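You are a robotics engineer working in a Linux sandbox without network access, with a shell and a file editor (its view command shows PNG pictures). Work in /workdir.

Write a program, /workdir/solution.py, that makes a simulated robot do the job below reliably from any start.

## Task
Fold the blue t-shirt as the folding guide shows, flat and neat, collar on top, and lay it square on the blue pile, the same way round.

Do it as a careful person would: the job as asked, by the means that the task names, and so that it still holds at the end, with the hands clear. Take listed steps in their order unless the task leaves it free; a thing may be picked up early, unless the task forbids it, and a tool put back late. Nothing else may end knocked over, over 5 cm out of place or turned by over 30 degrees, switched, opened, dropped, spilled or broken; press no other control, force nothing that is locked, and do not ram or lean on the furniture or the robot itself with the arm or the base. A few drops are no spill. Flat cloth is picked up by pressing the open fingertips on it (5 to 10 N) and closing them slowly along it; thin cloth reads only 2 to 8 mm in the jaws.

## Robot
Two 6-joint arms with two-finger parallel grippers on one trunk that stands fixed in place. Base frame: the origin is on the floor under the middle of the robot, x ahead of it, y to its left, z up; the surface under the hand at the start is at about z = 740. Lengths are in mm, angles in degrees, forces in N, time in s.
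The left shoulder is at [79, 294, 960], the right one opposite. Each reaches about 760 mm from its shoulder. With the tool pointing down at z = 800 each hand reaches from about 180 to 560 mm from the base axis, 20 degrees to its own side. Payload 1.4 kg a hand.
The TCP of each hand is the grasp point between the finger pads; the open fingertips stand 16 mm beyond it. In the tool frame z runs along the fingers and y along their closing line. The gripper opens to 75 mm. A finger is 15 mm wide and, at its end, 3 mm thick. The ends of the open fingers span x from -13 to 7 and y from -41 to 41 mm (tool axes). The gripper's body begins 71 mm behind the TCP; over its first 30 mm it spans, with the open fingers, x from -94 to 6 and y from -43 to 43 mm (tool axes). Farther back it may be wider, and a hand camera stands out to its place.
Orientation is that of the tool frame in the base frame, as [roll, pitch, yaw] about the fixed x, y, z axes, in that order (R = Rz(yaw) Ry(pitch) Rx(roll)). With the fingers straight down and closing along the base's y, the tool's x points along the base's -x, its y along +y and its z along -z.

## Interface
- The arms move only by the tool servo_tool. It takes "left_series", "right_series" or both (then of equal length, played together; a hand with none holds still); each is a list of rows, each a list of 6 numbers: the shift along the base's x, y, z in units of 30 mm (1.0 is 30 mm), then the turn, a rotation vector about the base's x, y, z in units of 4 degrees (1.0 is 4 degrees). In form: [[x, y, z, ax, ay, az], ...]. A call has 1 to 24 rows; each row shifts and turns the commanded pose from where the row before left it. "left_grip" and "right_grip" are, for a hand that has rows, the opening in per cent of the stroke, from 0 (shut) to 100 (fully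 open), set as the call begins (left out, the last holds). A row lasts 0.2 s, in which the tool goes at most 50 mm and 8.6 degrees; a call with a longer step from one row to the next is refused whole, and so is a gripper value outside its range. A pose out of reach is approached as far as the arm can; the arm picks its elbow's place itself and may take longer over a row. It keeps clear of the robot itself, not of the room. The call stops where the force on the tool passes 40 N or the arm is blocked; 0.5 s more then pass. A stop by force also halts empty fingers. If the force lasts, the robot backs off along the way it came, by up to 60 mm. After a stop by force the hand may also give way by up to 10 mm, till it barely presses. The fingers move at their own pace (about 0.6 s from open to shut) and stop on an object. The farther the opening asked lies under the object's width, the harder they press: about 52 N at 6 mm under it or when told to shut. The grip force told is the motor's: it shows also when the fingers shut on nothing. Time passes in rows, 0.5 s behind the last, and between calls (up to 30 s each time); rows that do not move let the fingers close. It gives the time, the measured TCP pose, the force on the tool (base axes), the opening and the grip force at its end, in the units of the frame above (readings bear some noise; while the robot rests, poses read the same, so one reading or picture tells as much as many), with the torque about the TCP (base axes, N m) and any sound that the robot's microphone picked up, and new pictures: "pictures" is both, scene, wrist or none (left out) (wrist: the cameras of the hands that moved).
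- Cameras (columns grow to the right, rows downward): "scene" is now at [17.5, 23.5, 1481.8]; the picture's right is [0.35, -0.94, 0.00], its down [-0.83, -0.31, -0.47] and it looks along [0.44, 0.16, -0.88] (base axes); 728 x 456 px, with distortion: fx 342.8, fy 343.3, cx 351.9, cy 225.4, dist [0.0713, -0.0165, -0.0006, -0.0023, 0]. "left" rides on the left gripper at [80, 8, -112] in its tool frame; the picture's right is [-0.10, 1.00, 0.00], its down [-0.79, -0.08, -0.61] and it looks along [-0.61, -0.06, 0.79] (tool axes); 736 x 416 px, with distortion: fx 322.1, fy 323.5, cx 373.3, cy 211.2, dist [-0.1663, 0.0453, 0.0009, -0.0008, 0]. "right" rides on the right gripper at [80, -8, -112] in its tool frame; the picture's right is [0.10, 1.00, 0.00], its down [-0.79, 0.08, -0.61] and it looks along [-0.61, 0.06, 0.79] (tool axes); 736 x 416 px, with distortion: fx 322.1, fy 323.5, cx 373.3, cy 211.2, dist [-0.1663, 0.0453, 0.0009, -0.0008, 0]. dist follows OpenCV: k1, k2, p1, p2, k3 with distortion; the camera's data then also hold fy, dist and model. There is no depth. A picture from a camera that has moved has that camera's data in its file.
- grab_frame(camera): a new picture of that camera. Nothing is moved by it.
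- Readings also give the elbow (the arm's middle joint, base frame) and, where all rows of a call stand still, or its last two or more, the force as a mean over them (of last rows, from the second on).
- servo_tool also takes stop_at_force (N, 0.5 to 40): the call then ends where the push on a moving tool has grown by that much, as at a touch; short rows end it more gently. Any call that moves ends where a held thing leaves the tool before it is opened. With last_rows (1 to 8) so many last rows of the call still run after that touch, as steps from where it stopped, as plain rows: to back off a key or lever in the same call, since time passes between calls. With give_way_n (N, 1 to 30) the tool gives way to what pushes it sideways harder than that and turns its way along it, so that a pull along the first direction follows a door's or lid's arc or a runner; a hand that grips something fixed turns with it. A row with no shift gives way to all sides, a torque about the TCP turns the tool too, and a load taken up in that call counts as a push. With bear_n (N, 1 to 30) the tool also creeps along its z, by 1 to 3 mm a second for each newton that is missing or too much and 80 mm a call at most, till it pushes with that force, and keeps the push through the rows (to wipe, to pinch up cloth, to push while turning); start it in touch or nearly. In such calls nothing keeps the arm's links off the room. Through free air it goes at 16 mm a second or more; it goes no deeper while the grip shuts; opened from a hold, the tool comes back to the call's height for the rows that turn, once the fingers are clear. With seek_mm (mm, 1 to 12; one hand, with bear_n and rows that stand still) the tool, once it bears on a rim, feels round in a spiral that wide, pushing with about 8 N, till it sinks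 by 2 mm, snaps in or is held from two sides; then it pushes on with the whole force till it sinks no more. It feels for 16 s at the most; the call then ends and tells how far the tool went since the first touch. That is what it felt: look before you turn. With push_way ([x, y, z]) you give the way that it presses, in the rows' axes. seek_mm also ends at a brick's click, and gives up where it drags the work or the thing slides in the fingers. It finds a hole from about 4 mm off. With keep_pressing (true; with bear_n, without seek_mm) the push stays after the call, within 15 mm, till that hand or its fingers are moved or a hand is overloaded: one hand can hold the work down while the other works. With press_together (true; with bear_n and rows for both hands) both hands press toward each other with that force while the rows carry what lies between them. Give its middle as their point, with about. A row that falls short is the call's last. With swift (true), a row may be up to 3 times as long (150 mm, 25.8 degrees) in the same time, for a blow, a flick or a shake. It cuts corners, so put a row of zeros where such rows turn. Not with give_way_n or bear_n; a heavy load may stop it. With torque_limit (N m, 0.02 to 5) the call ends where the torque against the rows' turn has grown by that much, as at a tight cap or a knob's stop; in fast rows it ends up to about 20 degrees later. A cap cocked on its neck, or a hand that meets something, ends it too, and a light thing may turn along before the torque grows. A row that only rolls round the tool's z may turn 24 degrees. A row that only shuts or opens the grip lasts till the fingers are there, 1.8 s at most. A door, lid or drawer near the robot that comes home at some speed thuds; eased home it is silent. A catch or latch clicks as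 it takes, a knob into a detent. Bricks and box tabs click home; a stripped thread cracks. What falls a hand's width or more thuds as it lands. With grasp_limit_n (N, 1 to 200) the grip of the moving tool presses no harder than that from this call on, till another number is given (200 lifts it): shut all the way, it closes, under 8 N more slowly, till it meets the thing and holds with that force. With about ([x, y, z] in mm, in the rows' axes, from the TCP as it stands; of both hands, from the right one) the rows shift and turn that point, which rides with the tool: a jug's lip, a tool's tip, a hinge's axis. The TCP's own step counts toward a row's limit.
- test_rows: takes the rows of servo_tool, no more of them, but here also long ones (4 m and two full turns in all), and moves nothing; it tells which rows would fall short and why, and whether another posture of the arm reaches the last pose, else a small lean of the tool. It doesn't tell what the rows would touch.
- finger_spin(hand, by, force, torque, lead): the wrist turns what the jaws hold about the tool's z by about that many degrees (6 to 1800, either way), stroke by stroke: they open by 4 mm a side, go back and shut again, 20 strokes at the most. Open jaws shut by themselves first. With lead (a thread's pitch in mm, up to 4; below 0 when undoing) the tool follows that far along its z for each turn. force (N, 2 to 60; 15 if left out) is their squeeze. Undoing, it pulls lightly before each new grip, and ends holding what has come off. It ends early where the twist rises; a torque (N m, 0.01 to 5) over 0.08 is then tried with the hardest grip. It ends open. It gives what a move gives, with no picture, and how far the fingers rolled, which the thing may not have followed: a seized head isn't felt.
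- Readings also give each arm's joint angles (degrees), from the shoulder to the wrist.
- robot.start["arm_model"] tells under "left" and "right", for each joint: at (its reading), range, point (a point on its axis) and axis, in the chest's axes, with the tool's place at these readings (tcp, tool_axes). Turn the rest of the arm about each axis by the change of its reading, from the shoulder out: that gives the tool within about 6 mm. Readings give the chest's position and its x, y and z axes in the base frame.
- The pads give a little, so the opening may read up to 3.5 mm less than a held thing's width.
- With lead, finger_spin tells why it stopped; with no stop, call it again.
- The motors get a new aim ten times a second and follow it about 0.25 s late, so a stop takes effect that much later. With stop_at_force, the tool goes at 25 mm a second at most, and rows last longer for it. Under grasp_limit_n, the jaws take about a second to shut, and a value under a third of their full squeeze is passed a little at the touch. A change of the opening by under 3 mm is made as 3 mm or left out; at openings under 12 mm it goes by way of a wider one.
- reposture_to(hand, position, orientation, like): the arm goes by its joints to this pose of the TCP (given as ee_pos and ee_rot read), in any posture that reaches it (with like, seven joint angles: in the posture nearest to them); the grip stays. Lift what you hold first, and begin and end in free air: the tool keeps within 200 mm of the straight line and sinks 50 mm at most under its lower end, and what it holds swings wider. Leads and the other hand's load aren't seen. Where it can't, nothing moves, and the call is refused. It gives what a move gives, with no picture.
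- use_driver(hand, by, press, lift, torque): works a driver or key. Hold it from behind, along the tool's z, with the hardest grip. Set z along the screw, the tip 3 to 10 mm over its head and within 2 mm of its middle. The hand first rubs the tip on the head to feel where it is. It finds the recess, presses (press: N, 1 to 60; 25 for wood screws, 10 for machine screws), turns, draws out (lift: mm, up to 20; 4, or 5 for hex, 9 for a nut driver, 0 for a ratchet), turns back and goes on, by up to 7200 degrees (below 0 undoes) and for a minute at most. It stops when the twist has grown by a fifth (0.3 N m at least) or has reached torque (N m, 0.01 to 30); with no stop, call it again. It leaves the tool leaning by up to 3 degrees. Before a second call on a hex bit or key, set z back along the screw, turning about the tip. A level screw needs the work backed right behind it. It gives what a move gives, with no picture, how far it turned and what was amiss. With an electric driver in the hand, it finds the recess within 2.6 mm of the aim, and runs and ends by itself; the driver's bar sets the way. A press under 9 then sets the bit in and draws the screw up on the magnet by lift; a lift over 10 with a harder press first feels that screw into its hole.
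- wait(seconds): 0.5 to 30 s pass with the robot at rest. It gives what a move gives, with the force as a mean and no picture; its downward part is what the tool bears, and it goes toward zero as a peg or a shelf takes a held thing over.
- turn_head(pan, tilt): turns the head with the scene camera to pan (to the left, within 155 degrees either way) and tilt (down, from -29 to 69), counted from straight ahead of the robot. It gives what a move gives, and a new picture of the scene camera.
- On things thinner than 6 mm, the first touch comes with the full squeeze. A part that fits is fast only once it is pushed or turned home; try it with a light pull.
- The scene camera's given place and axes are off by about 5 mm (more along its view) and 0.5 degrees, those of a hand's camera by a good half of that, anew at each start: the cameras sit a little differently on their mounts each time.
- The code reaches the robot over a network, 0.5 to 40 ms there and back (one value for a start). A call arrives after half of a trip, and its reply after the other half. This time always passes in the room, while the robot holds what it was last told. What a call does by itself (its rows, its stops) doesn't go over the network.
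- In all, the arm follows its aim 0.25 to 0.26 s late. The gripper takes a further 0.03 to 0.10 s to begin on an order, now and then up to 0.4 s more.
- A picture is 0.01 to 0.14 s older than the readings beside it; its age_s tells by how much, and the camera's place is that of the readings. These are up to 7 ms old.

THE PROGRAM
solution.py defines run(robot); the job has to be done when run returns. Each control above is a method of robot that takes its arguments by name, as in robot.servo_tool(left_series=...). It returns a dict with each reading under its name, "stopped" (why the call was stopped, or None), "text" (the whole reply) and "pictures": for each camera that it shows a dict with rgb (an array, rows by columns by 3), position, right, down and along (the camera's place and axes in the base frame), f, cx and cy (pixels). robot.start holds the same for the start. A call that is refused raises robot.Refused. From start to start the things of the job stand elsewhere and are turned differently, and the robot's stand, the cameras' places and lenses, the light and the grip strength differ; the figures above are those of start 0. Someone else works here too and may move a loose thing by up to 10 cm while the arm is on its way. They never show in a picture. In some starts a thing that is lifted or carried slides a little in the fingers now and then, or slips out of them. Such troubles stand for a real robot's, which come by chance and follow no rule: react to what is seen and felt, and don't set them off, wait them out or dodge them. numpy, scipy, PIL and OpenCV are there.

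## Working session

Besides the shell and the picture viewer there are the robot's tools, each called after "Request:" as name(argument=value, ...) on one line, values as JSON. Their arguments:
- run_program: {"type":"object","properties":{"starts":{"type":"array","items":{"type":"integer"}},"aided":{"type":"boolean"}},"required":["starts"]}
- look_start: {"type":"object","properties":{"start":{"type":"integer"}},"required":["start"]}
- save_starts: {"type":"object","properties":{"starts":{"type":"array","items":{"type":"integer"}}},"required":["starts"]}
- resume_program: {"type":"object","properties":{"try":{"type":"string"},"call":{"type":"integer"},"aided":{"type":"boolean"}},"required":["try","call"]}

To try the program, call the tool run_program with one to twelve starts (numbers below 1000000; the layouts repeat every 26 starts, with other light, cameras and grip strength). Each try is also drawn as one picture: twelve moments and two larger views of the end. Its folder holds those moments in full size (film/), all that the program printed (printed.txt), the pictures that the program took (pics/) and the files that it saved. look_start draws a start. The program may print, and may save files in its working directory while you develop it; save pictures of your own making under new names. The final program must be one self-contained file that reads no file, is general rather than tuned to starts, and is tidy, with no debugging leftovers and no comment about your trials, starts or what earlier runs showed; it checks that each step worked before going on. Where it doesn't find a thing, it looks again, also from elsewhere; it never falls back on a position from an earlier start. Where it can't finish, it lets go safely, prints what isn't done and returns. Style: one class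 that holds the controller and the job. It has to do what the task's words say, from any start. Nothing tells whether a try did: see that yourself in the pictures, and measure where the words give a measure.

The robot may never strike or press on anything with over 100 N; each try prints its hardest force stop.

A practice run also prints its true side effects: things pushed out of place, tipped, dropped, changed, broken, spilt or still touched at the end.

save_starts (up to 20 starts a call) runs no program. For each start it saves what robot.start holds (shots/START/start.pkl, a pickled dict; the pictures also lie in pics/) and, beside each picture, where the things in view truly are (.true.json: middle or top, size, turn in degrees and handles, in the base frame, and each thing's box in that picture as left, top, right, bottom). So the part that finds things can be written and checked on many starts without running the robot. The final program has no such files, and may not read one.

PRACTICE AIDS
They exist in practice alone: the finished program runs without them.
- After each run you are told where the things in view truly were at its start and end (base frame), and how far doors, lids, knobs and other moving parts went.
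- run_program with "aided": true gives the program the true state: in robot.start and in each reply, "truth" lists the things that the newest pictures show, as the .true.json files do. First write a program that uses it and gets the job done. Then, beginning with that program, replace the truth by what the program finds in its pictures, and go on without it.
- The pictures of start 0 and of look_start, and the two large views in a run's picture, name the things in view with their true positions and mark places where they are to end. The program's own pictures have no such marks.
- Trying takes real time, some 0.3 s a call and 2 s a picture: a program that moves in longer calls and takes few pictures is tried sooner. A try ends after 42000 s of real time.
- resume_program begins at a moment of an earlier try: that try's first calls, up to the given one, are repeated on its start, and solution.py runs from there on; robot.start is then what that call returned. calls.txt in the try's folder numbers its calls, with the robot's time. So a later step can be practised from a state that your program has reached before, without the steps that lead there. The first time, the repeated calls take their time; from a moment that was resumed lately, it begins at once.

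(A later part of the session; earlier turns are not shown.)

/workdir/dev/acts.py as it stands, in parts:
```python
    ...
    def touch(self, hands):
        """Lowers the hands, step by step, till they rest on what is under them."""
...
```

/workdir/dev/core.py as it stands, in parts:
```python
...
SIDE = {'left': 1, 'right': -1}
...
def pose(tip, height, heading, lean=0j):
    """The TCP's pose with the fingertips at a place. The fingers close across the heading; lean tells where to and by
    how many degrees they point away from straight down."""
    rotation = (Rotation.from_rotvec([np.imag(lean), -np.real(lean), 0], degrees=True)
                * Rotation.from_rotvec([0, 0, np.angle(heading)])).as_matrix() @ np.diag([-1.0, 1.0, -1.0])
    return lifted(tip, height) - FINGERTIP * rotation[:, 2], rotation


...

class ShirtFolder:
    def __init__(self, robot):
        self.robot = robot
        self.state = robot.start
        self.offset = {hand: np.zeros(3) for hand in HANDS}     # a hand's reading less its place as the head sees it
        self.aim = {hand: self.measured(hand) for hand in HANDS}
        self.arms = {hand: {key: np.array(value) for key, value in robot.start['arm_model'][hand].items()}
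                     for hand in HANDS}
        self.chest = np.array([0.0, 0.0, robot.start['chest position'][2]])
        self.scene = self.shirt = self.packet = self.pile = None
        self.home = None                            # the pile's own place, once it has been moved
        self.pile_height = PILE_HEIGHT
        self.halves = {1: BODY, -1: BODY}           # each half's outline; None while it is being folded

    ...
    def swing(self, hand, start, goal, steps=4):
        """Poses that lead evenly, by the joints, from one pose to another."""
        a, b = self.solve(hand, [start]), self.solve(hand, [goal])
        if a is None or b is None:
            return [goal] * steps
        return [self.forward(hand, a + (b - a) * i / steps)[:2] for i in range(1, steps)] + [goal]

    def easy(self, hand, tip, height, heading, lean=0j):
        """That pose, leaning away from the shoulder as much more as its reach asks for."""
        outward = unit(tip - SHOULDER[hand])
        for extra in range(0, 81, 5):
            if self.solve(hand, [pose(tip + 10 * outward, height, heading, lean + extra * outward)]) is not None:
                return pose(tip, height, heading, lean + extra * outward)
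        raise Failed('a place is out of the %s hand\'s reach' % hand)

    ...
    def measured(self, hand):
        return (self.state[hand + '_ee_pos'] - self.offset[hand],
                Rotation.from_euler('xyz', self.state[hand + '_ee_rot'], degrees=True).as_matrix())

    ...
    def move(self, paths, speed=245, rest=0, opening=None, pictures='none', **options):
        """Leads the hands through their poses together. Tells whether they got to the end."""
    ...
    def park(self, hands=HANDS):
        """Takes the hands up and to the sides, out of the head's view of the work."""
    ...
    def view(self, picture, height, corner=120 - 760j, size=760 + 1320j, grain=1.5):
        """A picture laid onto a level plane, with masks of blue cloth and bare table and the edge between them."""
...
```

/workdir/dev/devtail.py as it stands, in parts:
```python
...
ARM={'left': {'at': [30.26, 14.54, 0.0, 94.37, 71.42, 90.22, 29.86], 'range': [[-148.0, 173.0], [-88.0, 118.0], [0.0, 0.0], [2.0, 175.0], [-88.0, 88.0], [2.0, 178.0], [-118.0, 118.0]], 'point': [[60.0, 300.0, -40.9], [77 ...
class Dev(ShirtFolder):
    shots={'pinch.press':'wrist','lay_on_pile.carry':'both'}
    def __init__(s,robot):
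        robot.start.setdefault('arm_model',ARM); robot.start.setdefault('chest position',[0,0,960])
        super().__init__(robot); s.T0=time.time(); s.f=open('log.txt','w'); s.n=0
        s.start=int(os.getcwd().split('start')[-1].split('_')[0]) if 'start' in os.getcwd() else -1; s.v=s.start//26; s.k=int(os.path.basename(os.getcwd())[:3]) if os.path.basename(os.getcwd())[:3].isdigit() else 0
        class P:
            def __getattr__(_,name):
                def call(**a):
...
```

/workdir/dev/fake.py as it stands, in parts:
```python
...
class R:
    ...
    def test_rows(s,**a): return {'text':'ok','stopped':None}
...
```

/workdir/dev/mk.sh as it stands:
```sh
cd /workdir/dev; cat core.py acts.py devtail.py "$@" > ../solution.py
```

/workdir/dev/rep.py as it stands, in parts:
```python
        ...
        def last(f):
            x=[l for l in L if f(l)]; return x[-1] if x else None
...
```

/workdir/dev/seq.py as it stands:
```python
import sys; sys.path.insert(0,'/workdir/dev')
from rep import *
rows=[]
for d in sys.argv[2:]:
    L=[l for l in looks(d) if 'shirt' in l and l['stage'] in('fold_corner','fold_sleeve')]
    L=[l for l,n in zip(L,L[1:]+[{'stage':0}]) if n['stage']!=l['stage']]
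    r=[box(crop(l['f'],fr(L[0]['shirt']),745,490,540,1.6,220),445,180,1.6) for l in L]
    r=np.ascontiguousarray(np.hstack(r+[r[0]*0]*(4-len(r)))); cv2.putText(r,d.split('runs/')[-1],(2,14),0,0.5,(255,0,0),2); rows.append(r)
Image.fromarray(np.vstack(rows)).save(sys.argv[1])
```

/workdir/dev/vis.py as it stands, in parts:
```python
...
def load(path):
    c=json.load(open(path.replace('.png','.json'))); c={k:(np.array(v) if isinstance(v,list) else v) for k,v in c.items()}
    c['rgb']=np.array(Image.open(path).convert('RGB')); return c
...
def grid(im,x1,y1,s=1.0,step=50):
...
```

View /tmp/a.png

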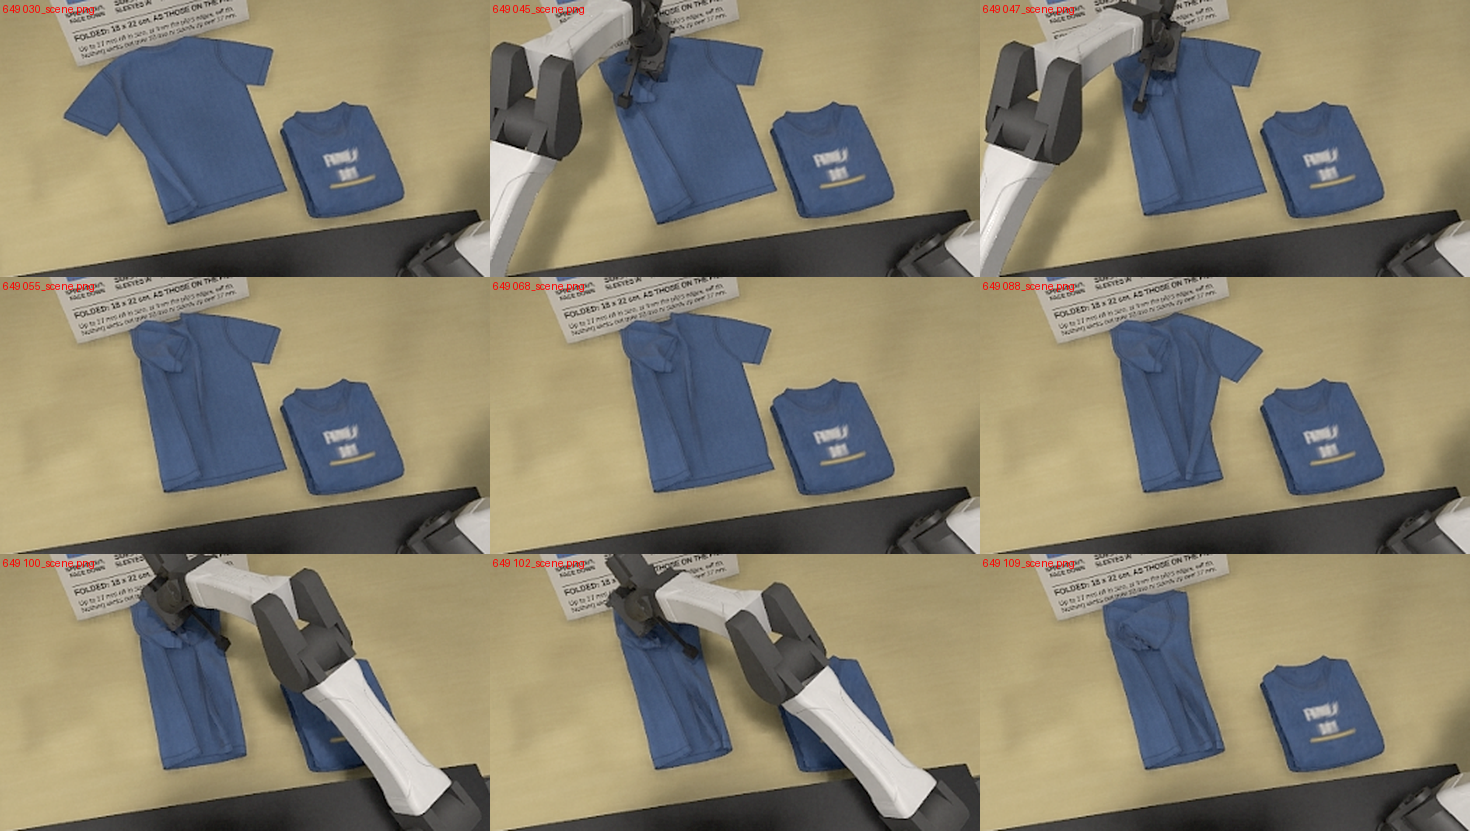

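```bash
cd /workdir; python - <<'E'
import json,numpy as np,glob
def L(f):
    T=json.load(open(f)); return T if isinstance(T,list) else T['things']
for s in range(26):
    T=sum([L(f) for f in glob.glob(f'shots/{s}/pics/*.true.json')],[])
    g=[t for t in T if 'guide' in t['name']]; sh=[t for t in T if t['name']=='blue t-shirt'][0]
    if s==25: print(g[0],sh)
    C=np.array(sh['own_corners'])[:,:2]@[1,1j]; neck=complex(*sh['neck'][:2]); mid=(C[0]+C[1])/2; h=(neck-mid)/abs(neck-mid)
    r='%2d hem %3d,%4d yaw %3d cornermin %3d'%(s,mid.real,mid.imag,np.angle(h,deg=True),min(C[0].real,C[1].real))
    if g:
        g=g[0]; r+=' guide %s yaw %s size %s'%(np.int32(g['centre'][:2]),g['yaw'],g['size'])
    print(r)
E
```

```text
 0 hem 331, 134 yaw  -5 cornermin 316
 1 hem 296,  57 yaw  15 cornermin 253
 2 hem 180, -71 yaw   3 cornermin 169
 3 hem 212, 137 yaw   7 cornermin 191
 4 hem 278,  54 yaw   3 cornermin 268
 5 hem 210, -70 yaw   2 cornermin 202
 6 hem 261, -47 yaw   5 cornermin 245
 7 hem 197,  69 yaw   2 cornermin 190
 8 hem 195,  44 yaw  -8 cornermin 172
 9 hem 264, -72 yaw   2 cornermin 258
10 hem 195,  33 yaw   7 cornermin 172
11 hem 248,  43 yaw  -1 cornermin 244
12 hem 209,   8 yaw  13 cornermin 171
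13 hem 250, -23 yaw   2 cornermin 242
14 hem 180, 147 yaw  -1 cornermin 175
15 hem 221, -20 yaw  13 cornermin 184
16 hem 231,  66 yaw  -2 cornermin 225
17 hem 195, 158 yaw  -1 cornermin 191
18 hem 266,  64 yaw   5 cornermin 250
19 hem 212, -77 yaw  -1 cornermin 209
20 hem 201, 101 yaw   7 cornermin 180
21 hem 247,   6 yaw   4 cornermin 234
22 hem 263, -44 yaw   9 cornermin 235
23 hem 197,  33 yaw   1 cornermin 194
24 hem 222, -16 yaw  -1 cornermin 218 guide [ 756 -175] yaw -95.0 size [420.0, 193.0, 265.0]Traceback (most recent call last):
  File "<stdin>", line 7, in <module>
IndexError: list index out of range
```

```bash
cd /workdir/dev; cat > e24.py <<'E'
def run(robot):
    b=Dev(robot); b.park()
    for hand,side in SIDE.items():
        for y in ((-20,70,150,220) if side>0 else (-140,-50,30,100)):
            g=b.easy(hand,330+1j*y,130,-1j*side,-30j*side)
            b.move({hand:b.swing(hand,b.aim[hand],g)},opening=36)
            p0,R0=b.aim[hand]
            out=[]
            for lean in (-4,2,6):
                lo,hi=176,256
                for _ in range(5):
                    x=(lo+hi)/2
                    p,R=pose(x+1j*y,0,-1j*side,(lean-30j*side))
                    row=list(np.r_[(p-p0)/30,Rotation.from_matrix(R@R0.T).as_rotvec(degrees=True)/4]/4)
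                    t=robot.test_rows(**{hand+'_series':[row]*4})['text']
                    if 'every row' in t: hi=x
                    else: lo=x; last=t
                out.append(hi)
            print(hand,y,out,last[:150])
        b.park([hand])
E
sh mk.sh e24.py; grep -A40 "STAGE fold_hem" ../runs/056_start609/log.txt | cut -c1-200 | grep -v "look {\|^pile" | head -60
```

```text
STAGE fold_hem call 50 real 627
51 pinch l t 81.0 [236.3 111.9 780.5] off [ 1.1  0.5 -2.4] F [-0.1, -0.4, 1.1] cop - w 35.8  
51 pinch r t 81.0 [234.2 -14.1 781.5] off [ 0.7 -1.6 -1.4] F [-0.2, -0.6, 1.7] cop - w 36.0  
locate left (-9-4j) 0.95 offset [11. -3. -4.]
locate right (-21+4j) 0.87 offset [10.  -7.  -0.5]
52 pinch l t 82.0 [234.3 110.7 766.9] off [-0.3 -0.5 -1.4] F [0.4, 0.4, 1.0] cop - w 35.8  
52 pinch r t 82.0 [235.9 -12.6 767.7] off [ 2.7 -0.9  0.4] F [1.5, -3.5, 15.8] cop 30 w 35.8  
53 touch l t 82.7 [234.8 110.6 763.5] off [ 0.2 -0.6 -1.8] F [0.0, 0.0, 2.5] cop - w 35.8  
54 touch l t 83.4 [234.8 110.3 762.1] off [ 0.2 -0.9 -0.3] F [-1.1, 5.3, 17.9] cop -23 w 35.8  
locate left (-0+4j) 0.95 offset [ 2.  -7.  -0.8]
locate right (-3-0j) 1.0 offset [-11.   -3.    8.3]
55 pinch.press l t 84.7 [254.9 102.1 758.9] off [ 2.4 -4.9  0.8] F [-2.0, 2.1, 12.6] cop -7 w 2.8  
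55 pinch.press r t 84.7 [240.6 -15.1 756.7] off [-13.5  -3.1  -0.7] F [-4.8, -1.9, 6.9] cop -4 w 0.0  
56 let_go.stay l t 85.7 [255.4 101.  758.4] off [ 2.9 -6.   3.5] F [-1.1, 0.6, 2.7] cop - w 29.8  
56 let_go.stay r t 85.7 [250.5 -13.5 757.9] off [-3.6 -1.5  5.2] F [-1.2, 0.2, 5.0] cop 12 w 30.0  
57 let_go l t 86.8 [251.5 106.6 800.5] off [-1.  -0.4  0.6] F [0.3, -0.9, -1.2] cop - w 29.8  
57 let_go r t 86.8 [253.8 -11.7 802.2] off [-0.3  0.3  4.5] F [0.7, 1.6, -0.9] cop - w 30.0  
58 park l t 91.0 [260.1 468.5 949.3] off [ 0.1 -1.5 -0.7] F [-2.9, -1.7, -1.4] cop - w 29.8  
58 park r t 91.0 [ 201.6 -601.7  955.8] off [ 1.6 -1.7  5.8] F [0.5, 0.5, -0.1] cop - w 30.0  
shirt 225,46 -0deg 0.79 ([0, 67, 75, 81, 87, 91, 94, 95, 100], [0, 77, 82, 86, 89, 91, 91, 96, 95])
60 pinch l t 95.4 [229.8 109.2 823.4] off [-0.5  0.3 41.4] F [0.8, -1.0, -0.8] cop - w 41.8 stopped in row 18 (right hand): the arm was blocked (arm near the robot's body); the commanded pose is now t
60 pinch r t 95.4 [231.5 -16.1 827.9] off [ 1.7 -1.  45.9] F [0.5, 0.8, -0.5] cop - w 42.0 stopped in row 18 (right hand): the arm was blocked (arm near the robot's body); the commanded pose is now th
61 let_go.stay l t 96.1 [229.8 109.1 823.4] off [ 0.  -0.1  0. ] F [0.1, -1.0, -2.0] cop - w 41.8  
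61 let_go.stay r t 96.1 [231.5 -16.  828. ] off [0.  0.1 0.1] F [1.0, 1.3, -1.0] cop - w 42.0  
62 let_go l t 97.2 [230.2 108.9 868.7] off [ 0.4 -0.3  0.3] F [0.3, 0.0, -1.9] cop - w 41.8  
62 let_go r t 97.2 [231.5 -15.7 872.4] off [ 0.   0.4 -0.5] F [0.3, 0.1, -1.5] cop - w 42.0  
63 park l t 101.2 [260.8 469.9 950. ] off [ 0.8 -0.1 -0. ] F [-2.2, -0.2, -1.2] cop - w 41.8  
63 park r t 101.2 [ 201.1 -599.9  951.1] off [1.1 0.1 1.1] F [-1.1, 2.1, -1.3] cop - w 42.0  
shirt 225,46 -0deg 0.79 ([0, 67, 75, 81, 87, 91, 94, 95, 100], [0, 77, 82, 86, 89, 91, 91, 96, 95])
65 pinch l t 105.5 [237.1 109.8 784.5] off [0.4 1.  0.8] F [-0.6, -0.4, 1.6] cop - w 44.8  
65 pinch r t 105.5 [237.4 -16.1 785.4] off [ 1.2 -0.9  1.7] F [0.4, 0.6, 2.4] cop - w 45.0  
locate left (-0+2j) 0.96 offset [ 2.  -3.  -0.8]
locate right (2+2j) 0.99 offset [-14.   -3.    8.3]
66 pinch l t 106.3 [236.  109.6 767. ] off [-0.4  1.2  1. ] F [0.0, -0.3, 1.9] cop - w 44.8  
66 pinch r t 106.3 [236.5 -16.6 766. ] off [ 0.9 -1.9  1. ] F [0.0, 0.1, 1.5] cop - w 45.0  
67 touch l t 107.0 [236.  109.8 764.2] off [-0.4  1.4  1.2] F [-1.2, -1.0, 1.8] cop - w 44.8  
67 touch r t 107.0 [236.1 -17.  762.9] off [ 0.5 -2.3  0.9] F [-0.6, -0.6, 2.3] cop - w 45.0  
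```

Request:
run_program(starts=[24], aided=true)

```text
start 24: the program ran to its end; ended at 28 s after 131 calls; force stops 0; side effects: none; picture: runs/059_start24/film.png
truly, at the start (base frame, mm): blue t-shirt middle [454.0, -22.0, 742.0], its own corners (two of the hem, then the upper outer ends) [[218.0, -183.0, 742.0], [227.0, 150.0, 742.0], [573.0, 227.0, 742.0], [563.0, -277.0, 743.0]], the middle of its top edge [657.0, -27.0, 742.0], 100% lying open; folded blue t-shirt middle [338.0, -425.0, 792.0], turned -98.0 degrees; folded blue t-shirt middle [340.0, -433.0, 771.0], turned -97.0 degrees; folded blue t-shirt middle [346.0, -430.0, 750.0], turned -100.0 degrees; folding guide middle [756.0, -175.0, 873.0], turned -95.0 degrees
truly, at the end (base frame, mm): blue t-shirt middle [454.0, -22.0, 742.0], its own corners (two of the hem, then the upper outer ends) [[218.0, -183.0, 742.0], [227.0, 150.0, 742.0], [573.0, 227.0, 742.0], [563.0, -277.0, 743.0]], the middle of its top edge [657.0, -27.0, 742.0], 100% lying open; folded blue t-shirt middle [338.0, -425.0, 792.0], turned -98.0 degrees; folded blue t-shirt middle [340.0, -433.0, 771.0], turned -97.0 degrees; folded blue t-shirt middle [346.0, -430.0, 750.0], turned -100.0 degrees
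left -20 [201.0, 211.0, 216.0] left hand would fall short: row 4 (row 4: the arm would meet the robot's body; short by 7.0 mm and 0.0 degrees; no clear posture reaches the last pose
left 70 [201.0, 211.0, 216.0] left hand would fall short: row 4 (row 4: the arm would meet the robot's body; short by 7.0 mm and 0.0 degrees; no clear posture reaches the last pose
left 150 [201.0, 211.0, 218.5] left hand would fall short: row 4 (row 4: the arm would meet the robot's body; short by 4.0 mm and 0.0 degrees; no clear posture reaches the last pose
left 220 [201.0, 211.0, 218.5] left hand would fall short: row 4 (row 4: the arm would meet the robot's body; short by 4.0 mm and 0.0 degrees; no clear posture reaches the last pose
right -140 [201.0, 211.0, 218.5] right hand would fall short: row 4 (row 4: the arm would meet the robot's body; short by 4.0 mm and 0.0 degrees; no clear posture reaches the last pos
right -50 [201.0, 211.0, 218.5] right hand would fall short: row 4 (row 4: the arm would meet the robot's body; short by 4.0 mm and 0.0 degrees; no clear posture reaches the last pos
right 30 [201.0, 211.0, 218.5] right hand would fall short: row 4 (row 4: the arm would meet the robot's body; short by 4.0 mm and 0.0 degrees; no clear posture reaches the last pos
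right 100 [201.0, 211.0, 218.5] right hand would fall short: row 4 (row 4: the arm would meet the robot's body; short by 4.0 mm and 0.0 degrees; no clear posture reaches the last pos
```

```bash
cd /workdir/dev; cat > e24.py <<'E'
def run(robot):
    b=Dev(robot); b.park()
    for hand,side,y in (('right',-1,-14),('left',1,110)):
            g=b.easy(hand,330+1j*y,130,-1j*side,-30j*side)
            b.move({hand:b.swing(hand,b.aim[hand],g)},opening=36)
            p0,R0=b.aim[hand]
            for lean in (-4,2,9,20) if side<0 else (2,):
              out=[]
              for h in (0,12,24,50,72,110,160,200):
                lo,hi=176,272
                for _ in range(5):
                    x=(lo+hi)/2
                    p,R=pose(x+1j*y,h,-1j*side,(lean-30j*side))
                    row=list(np.r_[(p-p0)/30,Rotation.from_matrix(R@R0.T).as_rotvec(degrees=True)/4])
                    t=robot.test_rows(**{hand+'_series':[row]})['text']
                    if 'every row' in t: hi=x
                    else: lo=x; last=t
                out.append(hi)
              print(hand,lean,out)
            for x in (236,228,220,212):
                g=lambda x,h:pose(x+1j*y,h,-1j*side,(2-30j*side))
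                ok=b.move({hand:[g(260,110),g(x,24),g(x,12)]},pictures='scene') and b.touch([hand])
                print(x,ok,b.measured(hand)[0],b.state[hand+'_ft_force'],b.state[hand+'_wrist_torque'],b.state['stopped'])
                b.move({hand:[g(x+10,30),g(260,110)]})
            b.park([hand])
E
sh mk.sh e24.py
```

```text
(no output)
```

Request:
run_program(starts=[609], aided=true)

```text
start 609: the program ran to its end; ended at 58 s after 246 calls; force stops 0; side effects: none; picture: runs/060_start609/film.png
truly, at the start (base frame, mm): blue t-shirt middle [480.0, 39.0, 742.0], its own corners (two of the hem, then the upper outer ends) [[244.0, -123.0, 742.0], [252.0, 210.0, 742.0], [600.0, 289.0, 743.0], [589.0, -216.0, 743.0]], the middle of its top edge [682.0, 34.0, 742.0], 100% lying open; folded blue t-shirt middle [410.0, -320.0, 792.0], turned -84.0 degrees; folded blue t-shirt middle [416.0, -321.0, 771.0], turned -83.0 degrees; folded blue t-shirt middle [421.0, -316.0, 750.0], turned -85.0 degrees
truly, at the end (base frame, mm): blue t-shirt middle [480.0, 39.0, 742.0], its own corners (two of the hem, then the upper outer ends) [[244.0, -121.0, 742.0], [251.0, 210.0, 742.0], [600.0, 289.0, 742.0], [589.0, -216.0, 742.0]], the middle of its top edge [682.0, 34.0, 742.0], 100% lying open; folded blue t-shirt middle [410.0, -320.0, 792.0], turned -84.0 degrees; folded blue t-shirt middle [416.0, -321.0, 771.0], turned -83.0 degrees; folded blue t-shirt middle [421.0, -316.0, 750.0], turned -85.0 degrees
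right -4 [203.0, 203.0, 203.0, 203.0, 197.0, 185.0, 179.0, 179.0]
right 2 [209.0, 209.0, 209.0, 212.0, 203.0, 188.0, 179.0, 179.0]
right 9 [224.0, 221.0, 221.0, 218.0, 212.0, 188.0, 179.0, 179.0]
right 20 [245.0, 242.0, 239.0, 233.0, 227.0, 194.0, 179.0, 179.0]
236 True [236.2 -20.  766.1] [-1.5, -1.1, 10.9] [-0.14, -0.13, -0.09] None
228 True [227.3 -19.4 766.5] [-0.1, -2.1, 10.4] [-0.08, -0.1, -0.04] None
220 True [218.9 -19.9 766.7] [-2.6, -3.5, 11.7] [-0.14, -0.12, 0.02] None
212 True [209.7 -22.3 764.9] [-2.3, -4.8, 12.0] [-0.1, 0.19, 0.03] None
left 2 [212.0, 209.0, 209.0, 209.0, 203.0, 188.0, 179.0, 179.0]
236 True [234.4 117.9 756.9] [-1.1, 2.3, 6.7] [0.0, 0.02, -0.01] None
228 True [226.4 118.1 756.7] [-0.2, 4.1, 13.4] [0.07, 0.16, -0.07] None
220 True [217.2 118.3 756.8] [0.2, 3.1, 8.6] [0.09, 0.21, -0.05] None
212 True [210.1 119.  754.8] [-3.9, 3.7, 12.9] [0.02, -0.29, 0.06] None
```

```bash
cd /workdir/runs; awk '/STAGE fold_corner/{n++} n==2' 057_start675/log.txt | cut -c1-150 | grep -v "look {\|^pile" | head -44
```

```text
STAGE fold_corner call 68 real 945
69 pinch r t 84.6 [ 279.8 -160.9  779.6] off [ 2.   5.2 -2.4] F [1.4, 2.0, 5.9] cop -45 w 35.6  
locate right (2+4j) 0.89 offset [0. 0. 0.]
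70 pinch r t 85.3 [ 276.1 -162.3  771.8] off [-0.7  6.4 -0.6] F [-0.9, 4.2, 9.9] cop -60 w 35.6  
locate right (-5-2j) 0.88 offset [ 2.   4.  13.8]
71 pinch.press r t 86.7 [ 284.8 -146.8  753.3] off [ 2.8  1.7 -4.8] F [1.0, -0.1, 0.0] cop - w 0.0  
72 let_go.stay r t 87.6 [ 284.5 -147.5  753.1] off [2.5 1.  3.8] F [1.1, 0.6, -0.3] cop - w 22.1  
73 let_go r t 88.7 [ 283.3 -147.1  795.8] off [1.3 1.4 1.5] F [0.1, -0.6, -1.5] cop - w 22.1  
74 park r t 92.0 [ 204.9 -599.7  954.4] off [4.9 0.3 4.4] F [0.0, 0.7, -1.2] cop - w 22.1  
shirt 236,-12 9deg 0.81 ([80, 83, 85, 85, 86, 85, 87, 91, 93], [165, 164, 165, 165, 165, 205, 238, 243, 154])
76 pinch r t 95.5 [ 278.1 -152.4  785.4] off [1.7 1.1 2.4] F [-0.2, 0.1, 1.7] cop - w 30.0  
locate right (-1+4j) 0.91 offset [-3.   2.  13.8]
77 pinch r t 96.2 [ 276.7 -153.   772.7] off [1.2 1.1 4.1] F [0.2, -0.7, 0.8] cop - w 30.0  
78 touch r t 97.0 [ 276.1 -152.8  769.7] off [0.6 1.3 4.1] F [0.7, -0.7, 1.5] cop - w 30.0  
79 touch r t 97.7 [ 276.7 -153.   766.9] off [1.2 1.1 4.1] F [0.6, 0.3, 0.0] cop - w 30.0  
80 touch r t 98.4 [ 276.8 -153.   764.1] off [1.3 1.1 4.3] F [-0.2, -0.2, 1.0] cop - w 30.0  
81 touch r t 99.1 [ 276.7 -152.8  761.3] off [1.2 1.3 4.5] F [-0.7, -1.4, 1.1] cop - w 30.0  
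82 touch r t 99.8 [ 276.8 -152.6  758.7] off [1.3 1.5 4.9] F [0.9, -0.1, 1.1] cop - w 30.0  
83 touch r t 100.5 [ 277.5 -152.8  756.1] off [2.  1.3 5.3] F [-0.1, 0.1, 0.6] cop - w 30.0  
84 touch r t 101.2 [ 277.1 -152.7  753.4] off [1.6 1.4 5.6] F [0.7, -0.8, 0.3] cop - w 30.0  
85 touch r t 101.9 [ 276.7 -153.3  750.9] off [1.2 0.8 6.1] F [0.5, -0.1, 1.1] cop - w 30.0  
86 touch r t 102.7 [ 276.6 -153.   747.1] off [1.1 1.1 5.2] F [0.5, 0.4, 1.2] cop - w 30.0  
87 touch r t 103.4 [ 276.7 -152.6  744.8] off [1.2 1.5 5.9] F [-2.5, 0.0, 4.6] cop -11 w 30.0  
88 touch r t 104.1 [ 276.7 -152.8  744.5] off [1.2 1.3 7.4] F [-0.7, -0.2, 7.9] cop -5 w 30.0  
locate right (5-0j) 0.91 offset [-4.   6.  -0.7]
89 pinch.press r t 105.2 [ 269.  -142.4  758.9] off [-2.1 -3.6  7.3] F [1.3, -0.3, 11.7] cop -1 w 2.0  
90 turn_in r t 107.8 [255.  -35.8 779.4] off [ 1.8  1.6 -0.4] F [0.7, 0.3, -0.5] cop - w 2.0  
91 lay_off.stay r t 108.7 [255.1 -35.9 779. ] off [ 1.9  1.5 -0.8] F [-0.8, -1.9, 0.7] cop - w 22.1  
92 draw r t 109.4 [253.1 -21.3 778.8] off [ 2.2  1.3 -1. ] F [-1.6, -2.4, 0.2] cop - w 22.1  
93 let_go.stay r t 110.2 [253.1 -21.2 778.8] off [ 2.2  1.4 -1. ] F [-1.7, -1.8, 1.3] cop - w 22.1  
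94 let_go r t 111.3 [252.3 -21.  821. ] off [ 1.4  1.6 -3.8] F [0.6, 0.0, -1.4] cop - w 22.1  
95 park r t 115.4 [ 203.  -598.1  949.3] off [ 3.   1.9 -0.7] F [-1.5, 2.6, -1.3] cop - w 22.1  
shirt 236,-14 9deg 0.76 ([77, 81, 85, 86, 87, 87, 88, 90, 90], [76, 81, 83, 102, 122, 208, 234, 181, 113])
STAGE fold_sleeve call 96 real 1160
97 pinch r t 119.2 [ 531.4 -182.1  780.3] off [ 0.2  2.9 -2.7] F [-5.7, -1.7, 0.3] cop - w 28.1  
locate right (6-1j) 0.92 offset [ 1.   6.  -0.7]
98 pinch r t 120.0 [ 531.1 -182.2  771.6] off [ 0.   4.3 -2.2] F [-7.1, -1.1, 1.7] cop - w 28.1  
99 touch r t 120.7 [ 531.8 -183.1  769.6] off [ 0.7  3.4 -1.4] F [-5.0, -0.2, 0.0] cop - w 28.1  
100 touch r t 121.4 [ 532.4 -183.7  767.3] off [ 1.3  2.8 -0.7] F [-6.8, -0.3, 0.3] cop - w 28.1  
101 touch r t 122.2 [ 532.2 -184.2  765.4] off [1.1 2.3 0.4] F [3.1, 0.0, -0.5] cop - w 28.1  
102 touch r t 122.9 [ 532.1 -184.7  762.9] off [1.  1.8 0.9] F [0.0, 0.8, 0.4] cop - w 28.1  
103 touch r t 123.7 [ 532.7 -184.5  759.4] off [1.6 2.  0.4] F [2.9, -0.1, -0.6] cop - w 28.1  
104 touch r t 124.4 [ 533.2 -184.6  757.7] off [2.1 1.9 1.7] F [-4.7, -0.3, 3.4] cop - w 28.1  
105 touch r t 125.2 [ 532.5 -183.8  756.9] off [1.4 2.7 3.1] F [-5.2, -0.9, 6.5] cop 22 w 28.1  
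```

```bash
cd /workdir/runs; for d in 057_*; do echo "== $d"; grep "crease\|^shirt\|STAGE fold_sl" $d/log.txt | awk '/STAGE/{p=1;next} p{print} /^shirt/{p=0}' | cut -c1-140; done
```

```text
== 057_start624
crease [74, 82, 86, 92, 96, 0, 95, 109, 0] 51 51
crease [72, 80, 83, 81, 78, 76, 76, 0, 0]
shirt 324,131 -5deg 0.64 ([73, 83, 86, 84, 80, 77, 75, 75, 80], [165, 165, 166, 166, 165, 206, 235, 238, 137])
crease [118, 150, 126, 103, 94, 0, 0, 0, 0] 0 20
crease [111, 148, 120, 92, 90, 0, 0, 0, 0]
shirt 328,128 -5deg 0.7 ([77, 82, 84, 83, 80, 78, 75, 76, 77], [114, 148, 119, 94, 92, 92, 97, 103, 104])
== 057_start631
crease [78, 79, 83, 90, 91, 92, 87, 90, 97] 62 17
crease [78, 79, 83, 88, 90, 90, 0, 89, 89]
shirt 243,63 4deg 1.0 ([79, 79, 83, 88, 89, 90, 88, 88, 86], [164, 163, 165, 165, 165, 206, 237, 245, 156])
crease [84, 89, 91, 96, 99, 0, 102, 101, 0] 40 33
crease [85, 87, 89, 90, 90, 89, 87, 0, 0]
shirt 244,63 6deg 0.98 ([80, 80, 82, 88, 90, 90, 89, 88, 90], [84, 88, 92, 93, 94, 95, 96, 97, 101])
== 057_start641
crease [73, 78, 87, 92, 99, 102, 99, 0, 116] 61 57
crease [73, 78, 83, 84, 83, 0, 0, 0, 0]
shirt 235,136 2deg 0.84 ([73, 78, 84, 87, 87, 89, 87, 87, 89], [165, 166, 166, 164, 164, 205, 236, 242, 152])
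crease [74, 76, 83, 84, 88, 90, 89, 0, 0] 14 20
crease [74, 76, 81, 82, 83, 85, 0, 0, 0]
shirt 233,139 1deg 0.67 ([69, 75, 82, 85, 87, 89, 88, 88, 89], [75, 77, 82, 84, 85, 87, 86, 82, 92])
== 057_start649
crease [69, 73, 79, 85, 91, 97, 97, 108, 112] 75 51
crease [0, 70, 68, 66, 63, 62, 57, 59, 0]
shirt 249,6 5deg 0.57 ([65, 71, 71, 72, 73, 75, 73, 80, 84], [166, 165, 166, 165, 164, 207, 237, 232, 137])
crease [89, 93, 97, 97, 98, 0, 0, 0, 0] 27 51
crease [80, 82, 79, 76, 75, 0, 76, 0, 0]
shirt 255,3 9deg 0.7 ([67, 71, 70, 71, 73, 75, 77, 79, 77], [84, 85, 85, 85, 86, 90, 97, 111, 117])
== 057_start650
crease [81, 89, 90, 94, 96, 0, 93, 104, 0] 75 43
crease [81, 88, 87, 86, 85, 85, 86, 0, 0]
shirt 335,138 -5deg 1.0 ([82, 90, 91, 89, 89, 88, 88, 86, 84], [164, 164, 165, 165, 165, 206, 236, 244, 158])
crease [74, 76, 79, 81, 83, 0, 0, 0, 0] 12 20
crease [74, 75, 78, 81, 83, 83, 0, 0, 0]
shirt 334,140 -5deg 0.82 ([79, 87, 88, 88, 89, 89, 88, 86, 80], [74, 75, 80, 82, 83, 85, 82, 88, 97])
== 057_start657
crease [75, 76, 80, 85, 89, 88, 0, 85, 97] 44 20
crease [74, 76, 78, 81, 83, 85, 0, 84, 83]
shirt 242,70 4deg 0.96 ([75, 76, 80, 82, 84, 85, 84, 85, 84], [165, 165, 164, 165, 166, 206, 237, 243, 155])
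crease [77, 80, 84, 89, 91, 0, 0, 0, 0] 0 20
crease [77, 80, 82, 86, 85, 0, 90, 0, 0]
shirt 243,67 6deg 0.85 ([76, 78, 79, 82, 84, 85, 84, 85, 85], [77, 81, 83, 87, 87, 89, 90, 90, 97])
== 057_start667
crease [82, 85, 92, 97, 101, 105, 106, 0, 116] 61 58
crease [82, 85, 89, 89, 89, 0, 0, 91, 0]
shirt 235,149 2deg 0.86 ([82, 85, 89, 90, 88, 88, 89, 91, 92], [165, 165, 164, 164, 164, 205, 236, 246, 156])
crease [67, 70, 75, 78, 81, 84, 0, 0, 0] 0 20
crease [67, 70, 75, 78, 79, 0, 0, 0, 0]
shirt 231,149 2deg 0.78 ([79, 82, 87, 89, 90, 90, 90, 90, 90], [68, 71, 76, 79, 82, 83, 82, 86, 88])
== 057_start675
crease [79, 86, 90, 96, 101, 102, 99, 99, 112] 81 43
crease [78, 81, 82, 83, 83, 83, 84, 88, 0]
shirt 236,-12 9deg 0.9 ([80, 83, 85, 85, 86, 85, 87, 91, 93], [165, 165, 165, 165, 165, 204, 236, 246, 153])
crease [76, 81, 85, 88, 93, 95, 97, 102, 0] 36 32
crease [78, 81, 81, 81, 80, 0, 74, 0, 0]
shirt 239,-18 14deg 0.78 ([78, 82, 84, 86, 87, 87, 89, 91, 90], [76, 81, 85, 88, 93, 94, 97, 103, 106])
== 057_start676
crease [86, 90, 91, 92, 93, 0, 0, 102, 0] 51 42
crease [83, 88, 88, 83, 78, 73, 62, 63, 0]
shirt 335,133 -8deg 0.99 ([89, 92, 92, 89, 88, 86, 77, 90, 106], [165, 165, 165, 165, 164, 204, 237, 245, 157])
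== 057_start683
crease [75, 79, 81, 85, 89, 88, 0, 90, 106] 45 36
crease [72, 76, 76, 78, 81, 80, 80, 81, 78]
shirt 245,69 4deg 1.0 ([73, 77, 80, 79, 81, 80, 81, 81, 77], [164, 164, 165, 165, 165, 205, 237, 246, 159])
crease [75, 77, 81, 83, 86, 88, 0, 0, 0] 2 20
crease [75, 77, 81, 83, 85, 0, 87, 0, 0]
shirt 243,68 5deg 0.87 ([72, 78, 78, 80, 81, 81, 82, 81, 77], [74, 78, 81, 84, 85, 87, 87, 88, 95])
== 057_start693
crease [79, 83, 90, 94, 98, 101, 99, 0, 106] 54 36
crease [79, 83, 90, 93, 95, 0, 0, 100, 98]
shirt 237,141 2deg 0.84 ([79, 82, 89, 93, 95, 96, 99, 99, 97], [165, 165, 164, 165, 165, 205, 235, 246, 157])
crease [81, 82, 85, 88, 89, 91, 0, 0, 0] 1 20
crease [81, 82, 83, 83, 81, 84, 0, 0, 0]
shirt 233,143 2deg 0.71 ([78, 81, 88, 92, 96, 97, 98, 99, 98], [80, 82, 85, 87, 88, 88, 87, 83, 91])
== 057_start701
crease [86, 90, 93, 98, 100, 100, 98, 94, 106] 75 31
crease [85, 89, 92, 93, 92, 92, 92, 92, 87]
shirt 230,-4 10deg 1.0 ([86, 90, 92, 94, 93, 92, 93, 92, 87], [164, 165, 165, 164, 165, 206, 238, 245, 158])
crease [94, 96, 100, 98, 97, 98, 97, 95, 0] 47 22
crease [90, 91, 90, 91, 93, 92, 91, 0, 0]
shirt 227,-1 9deg 0.82 ([83, 87, 91, 93, 93, 94, 92, 92, 87], [91, 94, 94, 93, 94, 93, 94, 94, 96])
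```

```bash
cd /workdir/runs; awk '/STAGE fold_corner/{n++} n==2' 057_start624/log.txt | cut -c1-170 | grep -v "look {\|^pile\|touch" | head -16; python ../dev/seq.py /tmp/a.png 057_start624 057_start676
```

```text
STAGE fold_corner call 38 real 620
39 pinch r t 49.2 [325.  -26.  784.5] off [-0.7  1.5  2.5] F [-0.3, 0.4, 1.3] cop - w 35.9  
locate right (6+10j) 0.95 offset [0. 0. 0.]
40 pinch r t 49.9 [324.3 -29.1 769.3] off [-1.7 -0.9  1.7] F [-2.7, -2.1, 0.9] cop - w 35.9  
locate right (-0-0j) 0.96 offset [ 6.  10.  -0.9]
46 pinch.press r t 55.0 [324.4 -12.2 758. ] off [-3.3 -1.9  4.6] F [-1.0, -3.3, 12.1] cop 6 w 2.3  
47 turn_in r t 57.6 [335.9 110.7 778.6] off [-0.8 -0.7 -1.2] F [-3.9, -4.4, 0.5] cop - w 2.3  
48 lay_off.stay r t 58.9 [336.  110.7 778.9] off [-0.7 -0.7 -0.9] F [0.6, 0.4, 0.3] cop - w 22.2  
49 draw r t 59.6 [337.3 127.3 778.5] off [-0.8  0.9 -1.3] F [-3.2, -5.7, -0.5] cop - w 22.2  
50 let_go.stay r t 60.4 [337.6 127.6 778.8] off [-0.5  1.2 -1. ] F [-1.2, -2.4, -0.1] cop - w 22.2  
51 let_go r t 61.5 [335.7 123.8 819.4] off [-1.7 -1.4 -5.2] F [2.0, 1.3, -1.2] cop - w 22.2  
52 park r t 66.5 [ 200.5 -601.5  946.3] off [ 0.5 -1.5 -3.7] F [1.8, -2.1, 0.1] cop - w 22.2  
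shirt 327,128 -5deg 0.71 ([77, 82, 85, 83, 80, 78, 75, 77, 77], [72, 75, 79, 100, 175, 237, 218, 172, 111])
STAGE fold_sleeve call 53 real 895
54 pinch r t 70.6 [ 540.4 -102.9  778.2] off [-1.2 -0.3 -1.4] F [-5.1, -3.3, 0.2] cop - w 28.3  
locate right (8-10j) 0.91 offset [ 6.  10.  -0.9]
```

View /tmp/a.png

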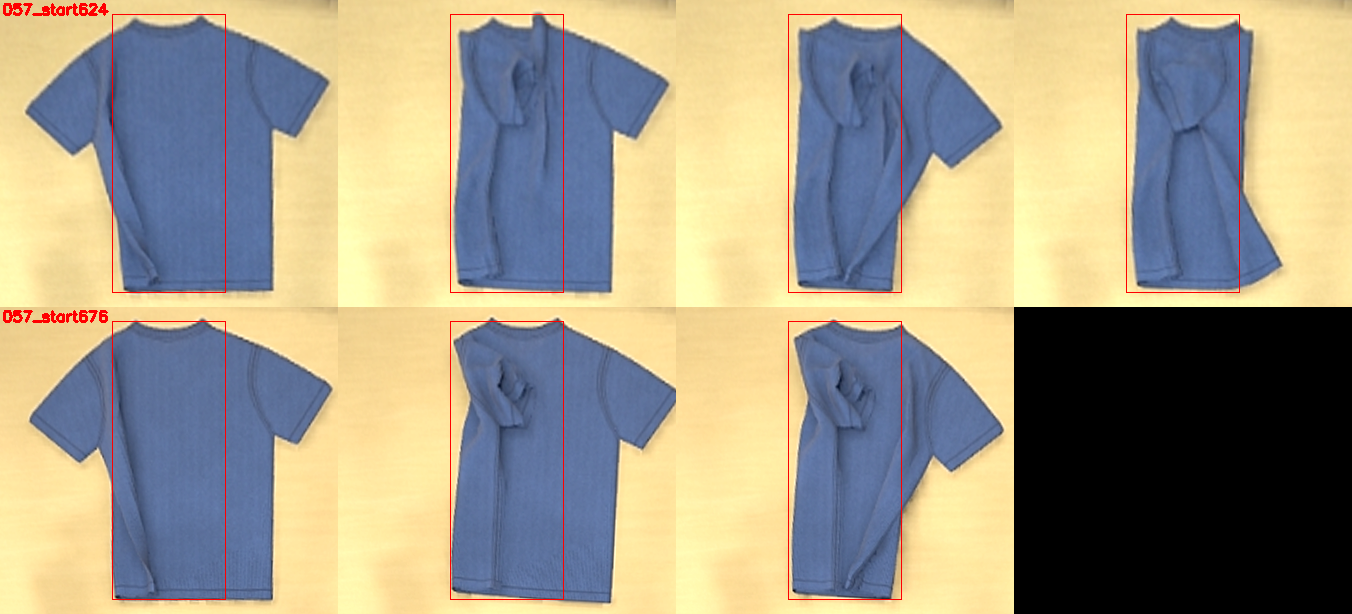

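```bash
cd /workdir/dev; cat > /tmp/te.py <<'E'
import sys,pickle,numpy as np,glob,cv2
sys.path.insert(0,'/workdir/dev'); from vis import load
from PIL import Image
ns={}; exec(open('core.py').read()+open('acts.py').read(),ns)
class R: pass
r=R(); r.start=pickle.load(open('/workdir/shots/24/start.pkl','rb'))
exec(open('devtail.py').read().split('class Dev')[0]); r.start.setdefault('arm_model',ARM); r.start.setdefault('chest position',[0,0,960])
b=ns['ShirtFolder'](r); T=[]
for s in range(26):
    v=b.view(load(f'/workdir/shots/{s}/pics/000_scene.png'),3)
    t=v.grid[(v.table>0)]
    print(s,[int(t.real[abs(t.imag-y)<80].min(initial=999)) for y in (-150,0,130,300)],end=' | ')
    im=np.array(Image.open(f'/workdir/shots/{s}/pics/000_scene.png').convert('RGB').resize((218,137))); cv2.putText(im,str(s),(2,14),0,.5,(255,0,0),2); T.append(im)
T+=[T[0]*0]*2
Image.fromarray(np.vstack([np.hstack(T[i:i+7]) for i in range(0,28,7)])).save('/tmp/a.png')
E
python /tmp/te.py
```

```text
0 [198, 201, 219, 216] | 1 [202, 201, 202, 201] | 2 [256, 606, 190, 189] | 3 [190, 190, 190, 192] | 4 [198, 198, 199, 196] | 5 [190, 192, 190, 192] | 6 [201, 199, 199, 196] | 7 [187, 189, 189, 187] | 8 [186, 187, 187, 189] | 9 [177, 178, 180, 184] | 10 [183, 186, 183, 183] | 11 [190, 189, 189, 186] | 12 [181, 183, 183, 183] | 13 [196, 198, 199, 201] | 14 [189, 192, 612, 190] | 15 [189, 190, 189, 187] | 16 [184, 186, 184, 184] | 17 [187, 187, 189, 187] | 18 [187, 187, 189, 192] | 19 [186, 186, 184, 184] | 20 [189, 187, 187, 187] | 21 [187, 187, 187, 187] | 22 [187, 190, 193, 193] | 23 [178, 180, 180, 180] | 24 [186, 189, 189, 190] | 25 [189, 187, 187, 187] | 
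```

View /tmp/a.png

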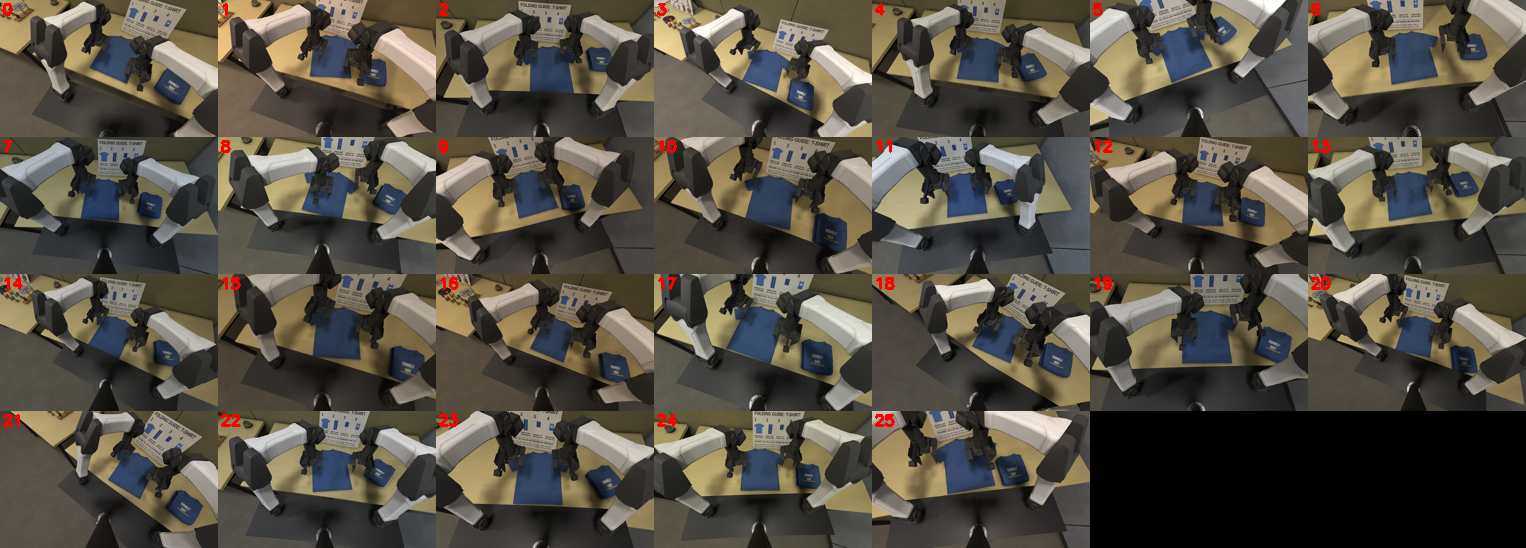

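```bash
cd /workdir/dev; cat > /tmp/te.py <<'E'
import sys,pickle,numpy as np,glob,cv2
sys.path.insert(0,'/workdir/dev'); from vis import load
from PIL import Image
ns={}; exec(open('core.py').read()+open('acts.py').read(),ns)
class R: pass
r=R(); r.start=pickle.load(open('/workdir/shots/24/start.pkl','rb'))
exec(open('devtail.py').read().split('class Dev')[0]); r.start.setdefault('arm_model',ARM); r.start.setdefault('chest position',[0,0,960])
b=ns['ShirtFolder'](r); T=[]
F=[f'/workdir/shots/{s}/pics/000_scene.png' for s in (0,1,4,6,9,11,13,18,22)]+[f'/workdir/runs/057_start{s}/pics/003_scene.png' for s in (624,650,676,649)]
for f in F:
    v=b.view(load(f),3)
    lit=(v.table>0)&(v.light>0.7*np.median(v.light[v.table>0]))
    t=v.grid[lit]
    print(f[9:25],[int(np.percentile(t.real[abs(t.imag-y)<250],0.3)) for y in (0,130)], int(np.median(v.light[v.table>0])),[int(np.median(v.light[int((x-120)/1.5),400:700])) for x in range(180,300,10)])
    T.append(np.uint8(np.clip(v.light[:160:2,::2][::-1,::-1]*1.3,0,255)))
T.append(T[0]*0);T.append(T[0]*0)
Image.fromarray(np.vstack([np.hstack(T[i:i+3]) for i in range(0,15,3)])).save('/tmp/a.png')
E
python /tmp/te.py
```

```text
shots/0/pics/000 [249, 256] 123 [57, 57, 60, 55, 49, 44, 42, 45, 85, 146, 152, 155]
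shots/1/pics/000 [234, 231] 125 [51, 51, 56, 54, 52, 52, 129, 145, 143, 140, 137, 138]
shots/4/pics/000 [241, 241] 114 [46, 46, 50, 45, 43, 42, 65, 131, 130, 122, 111, 72]
shots/6/pics/000 [211, 207] 122 [41, 41, 49, 70, 144, 146, 146, 140, 124, 107, 75, 76]
shots/9/pics/000 [181, 184] 111 [48, 120, 124, 128, 131, 132, 129, 116, 70, 67, 75, 75]
shots/11/pics/00 [196, 196] 131 [46, 49, 141, 144, 147, 145, 135, 83, 77, 81, 83, 85]
shots/13/pics/00 [205, 208] 120 [41, 42, 40, 114, 143, 147, 139, 123, 75, 72, 76, 79]
shots/18/pics/00 [192, 192] 123 [52, 50, 115, 134, 142, 142, 139, 133, 115, 83, 74, 76]
shots/22/pics/00 [198, 205] 126 [45, 44, 47, 128, 143, 142, 138, 134, 121, 89, 80, 82]
runs/057_start62 [249, 255] 119 [53, 53, 57, 49, 42, 39, 37, 42, 92, 135, 142, 141]
runs/057_start65 [256, 262] 107 [48, 48, 55, 51, 45, 41, 40, 41, 51, 119, 125, 133]
runs/057_start67 [250, 256] 129 [57, 59, 62, 52, 43, 39, 37, 40, 92, 144, 150, 150]
runs/057_start64 [189, 187] 95 [24, 74, 75, 62, 50, 51, 53, 53, 55, 57, 59, 61]
```

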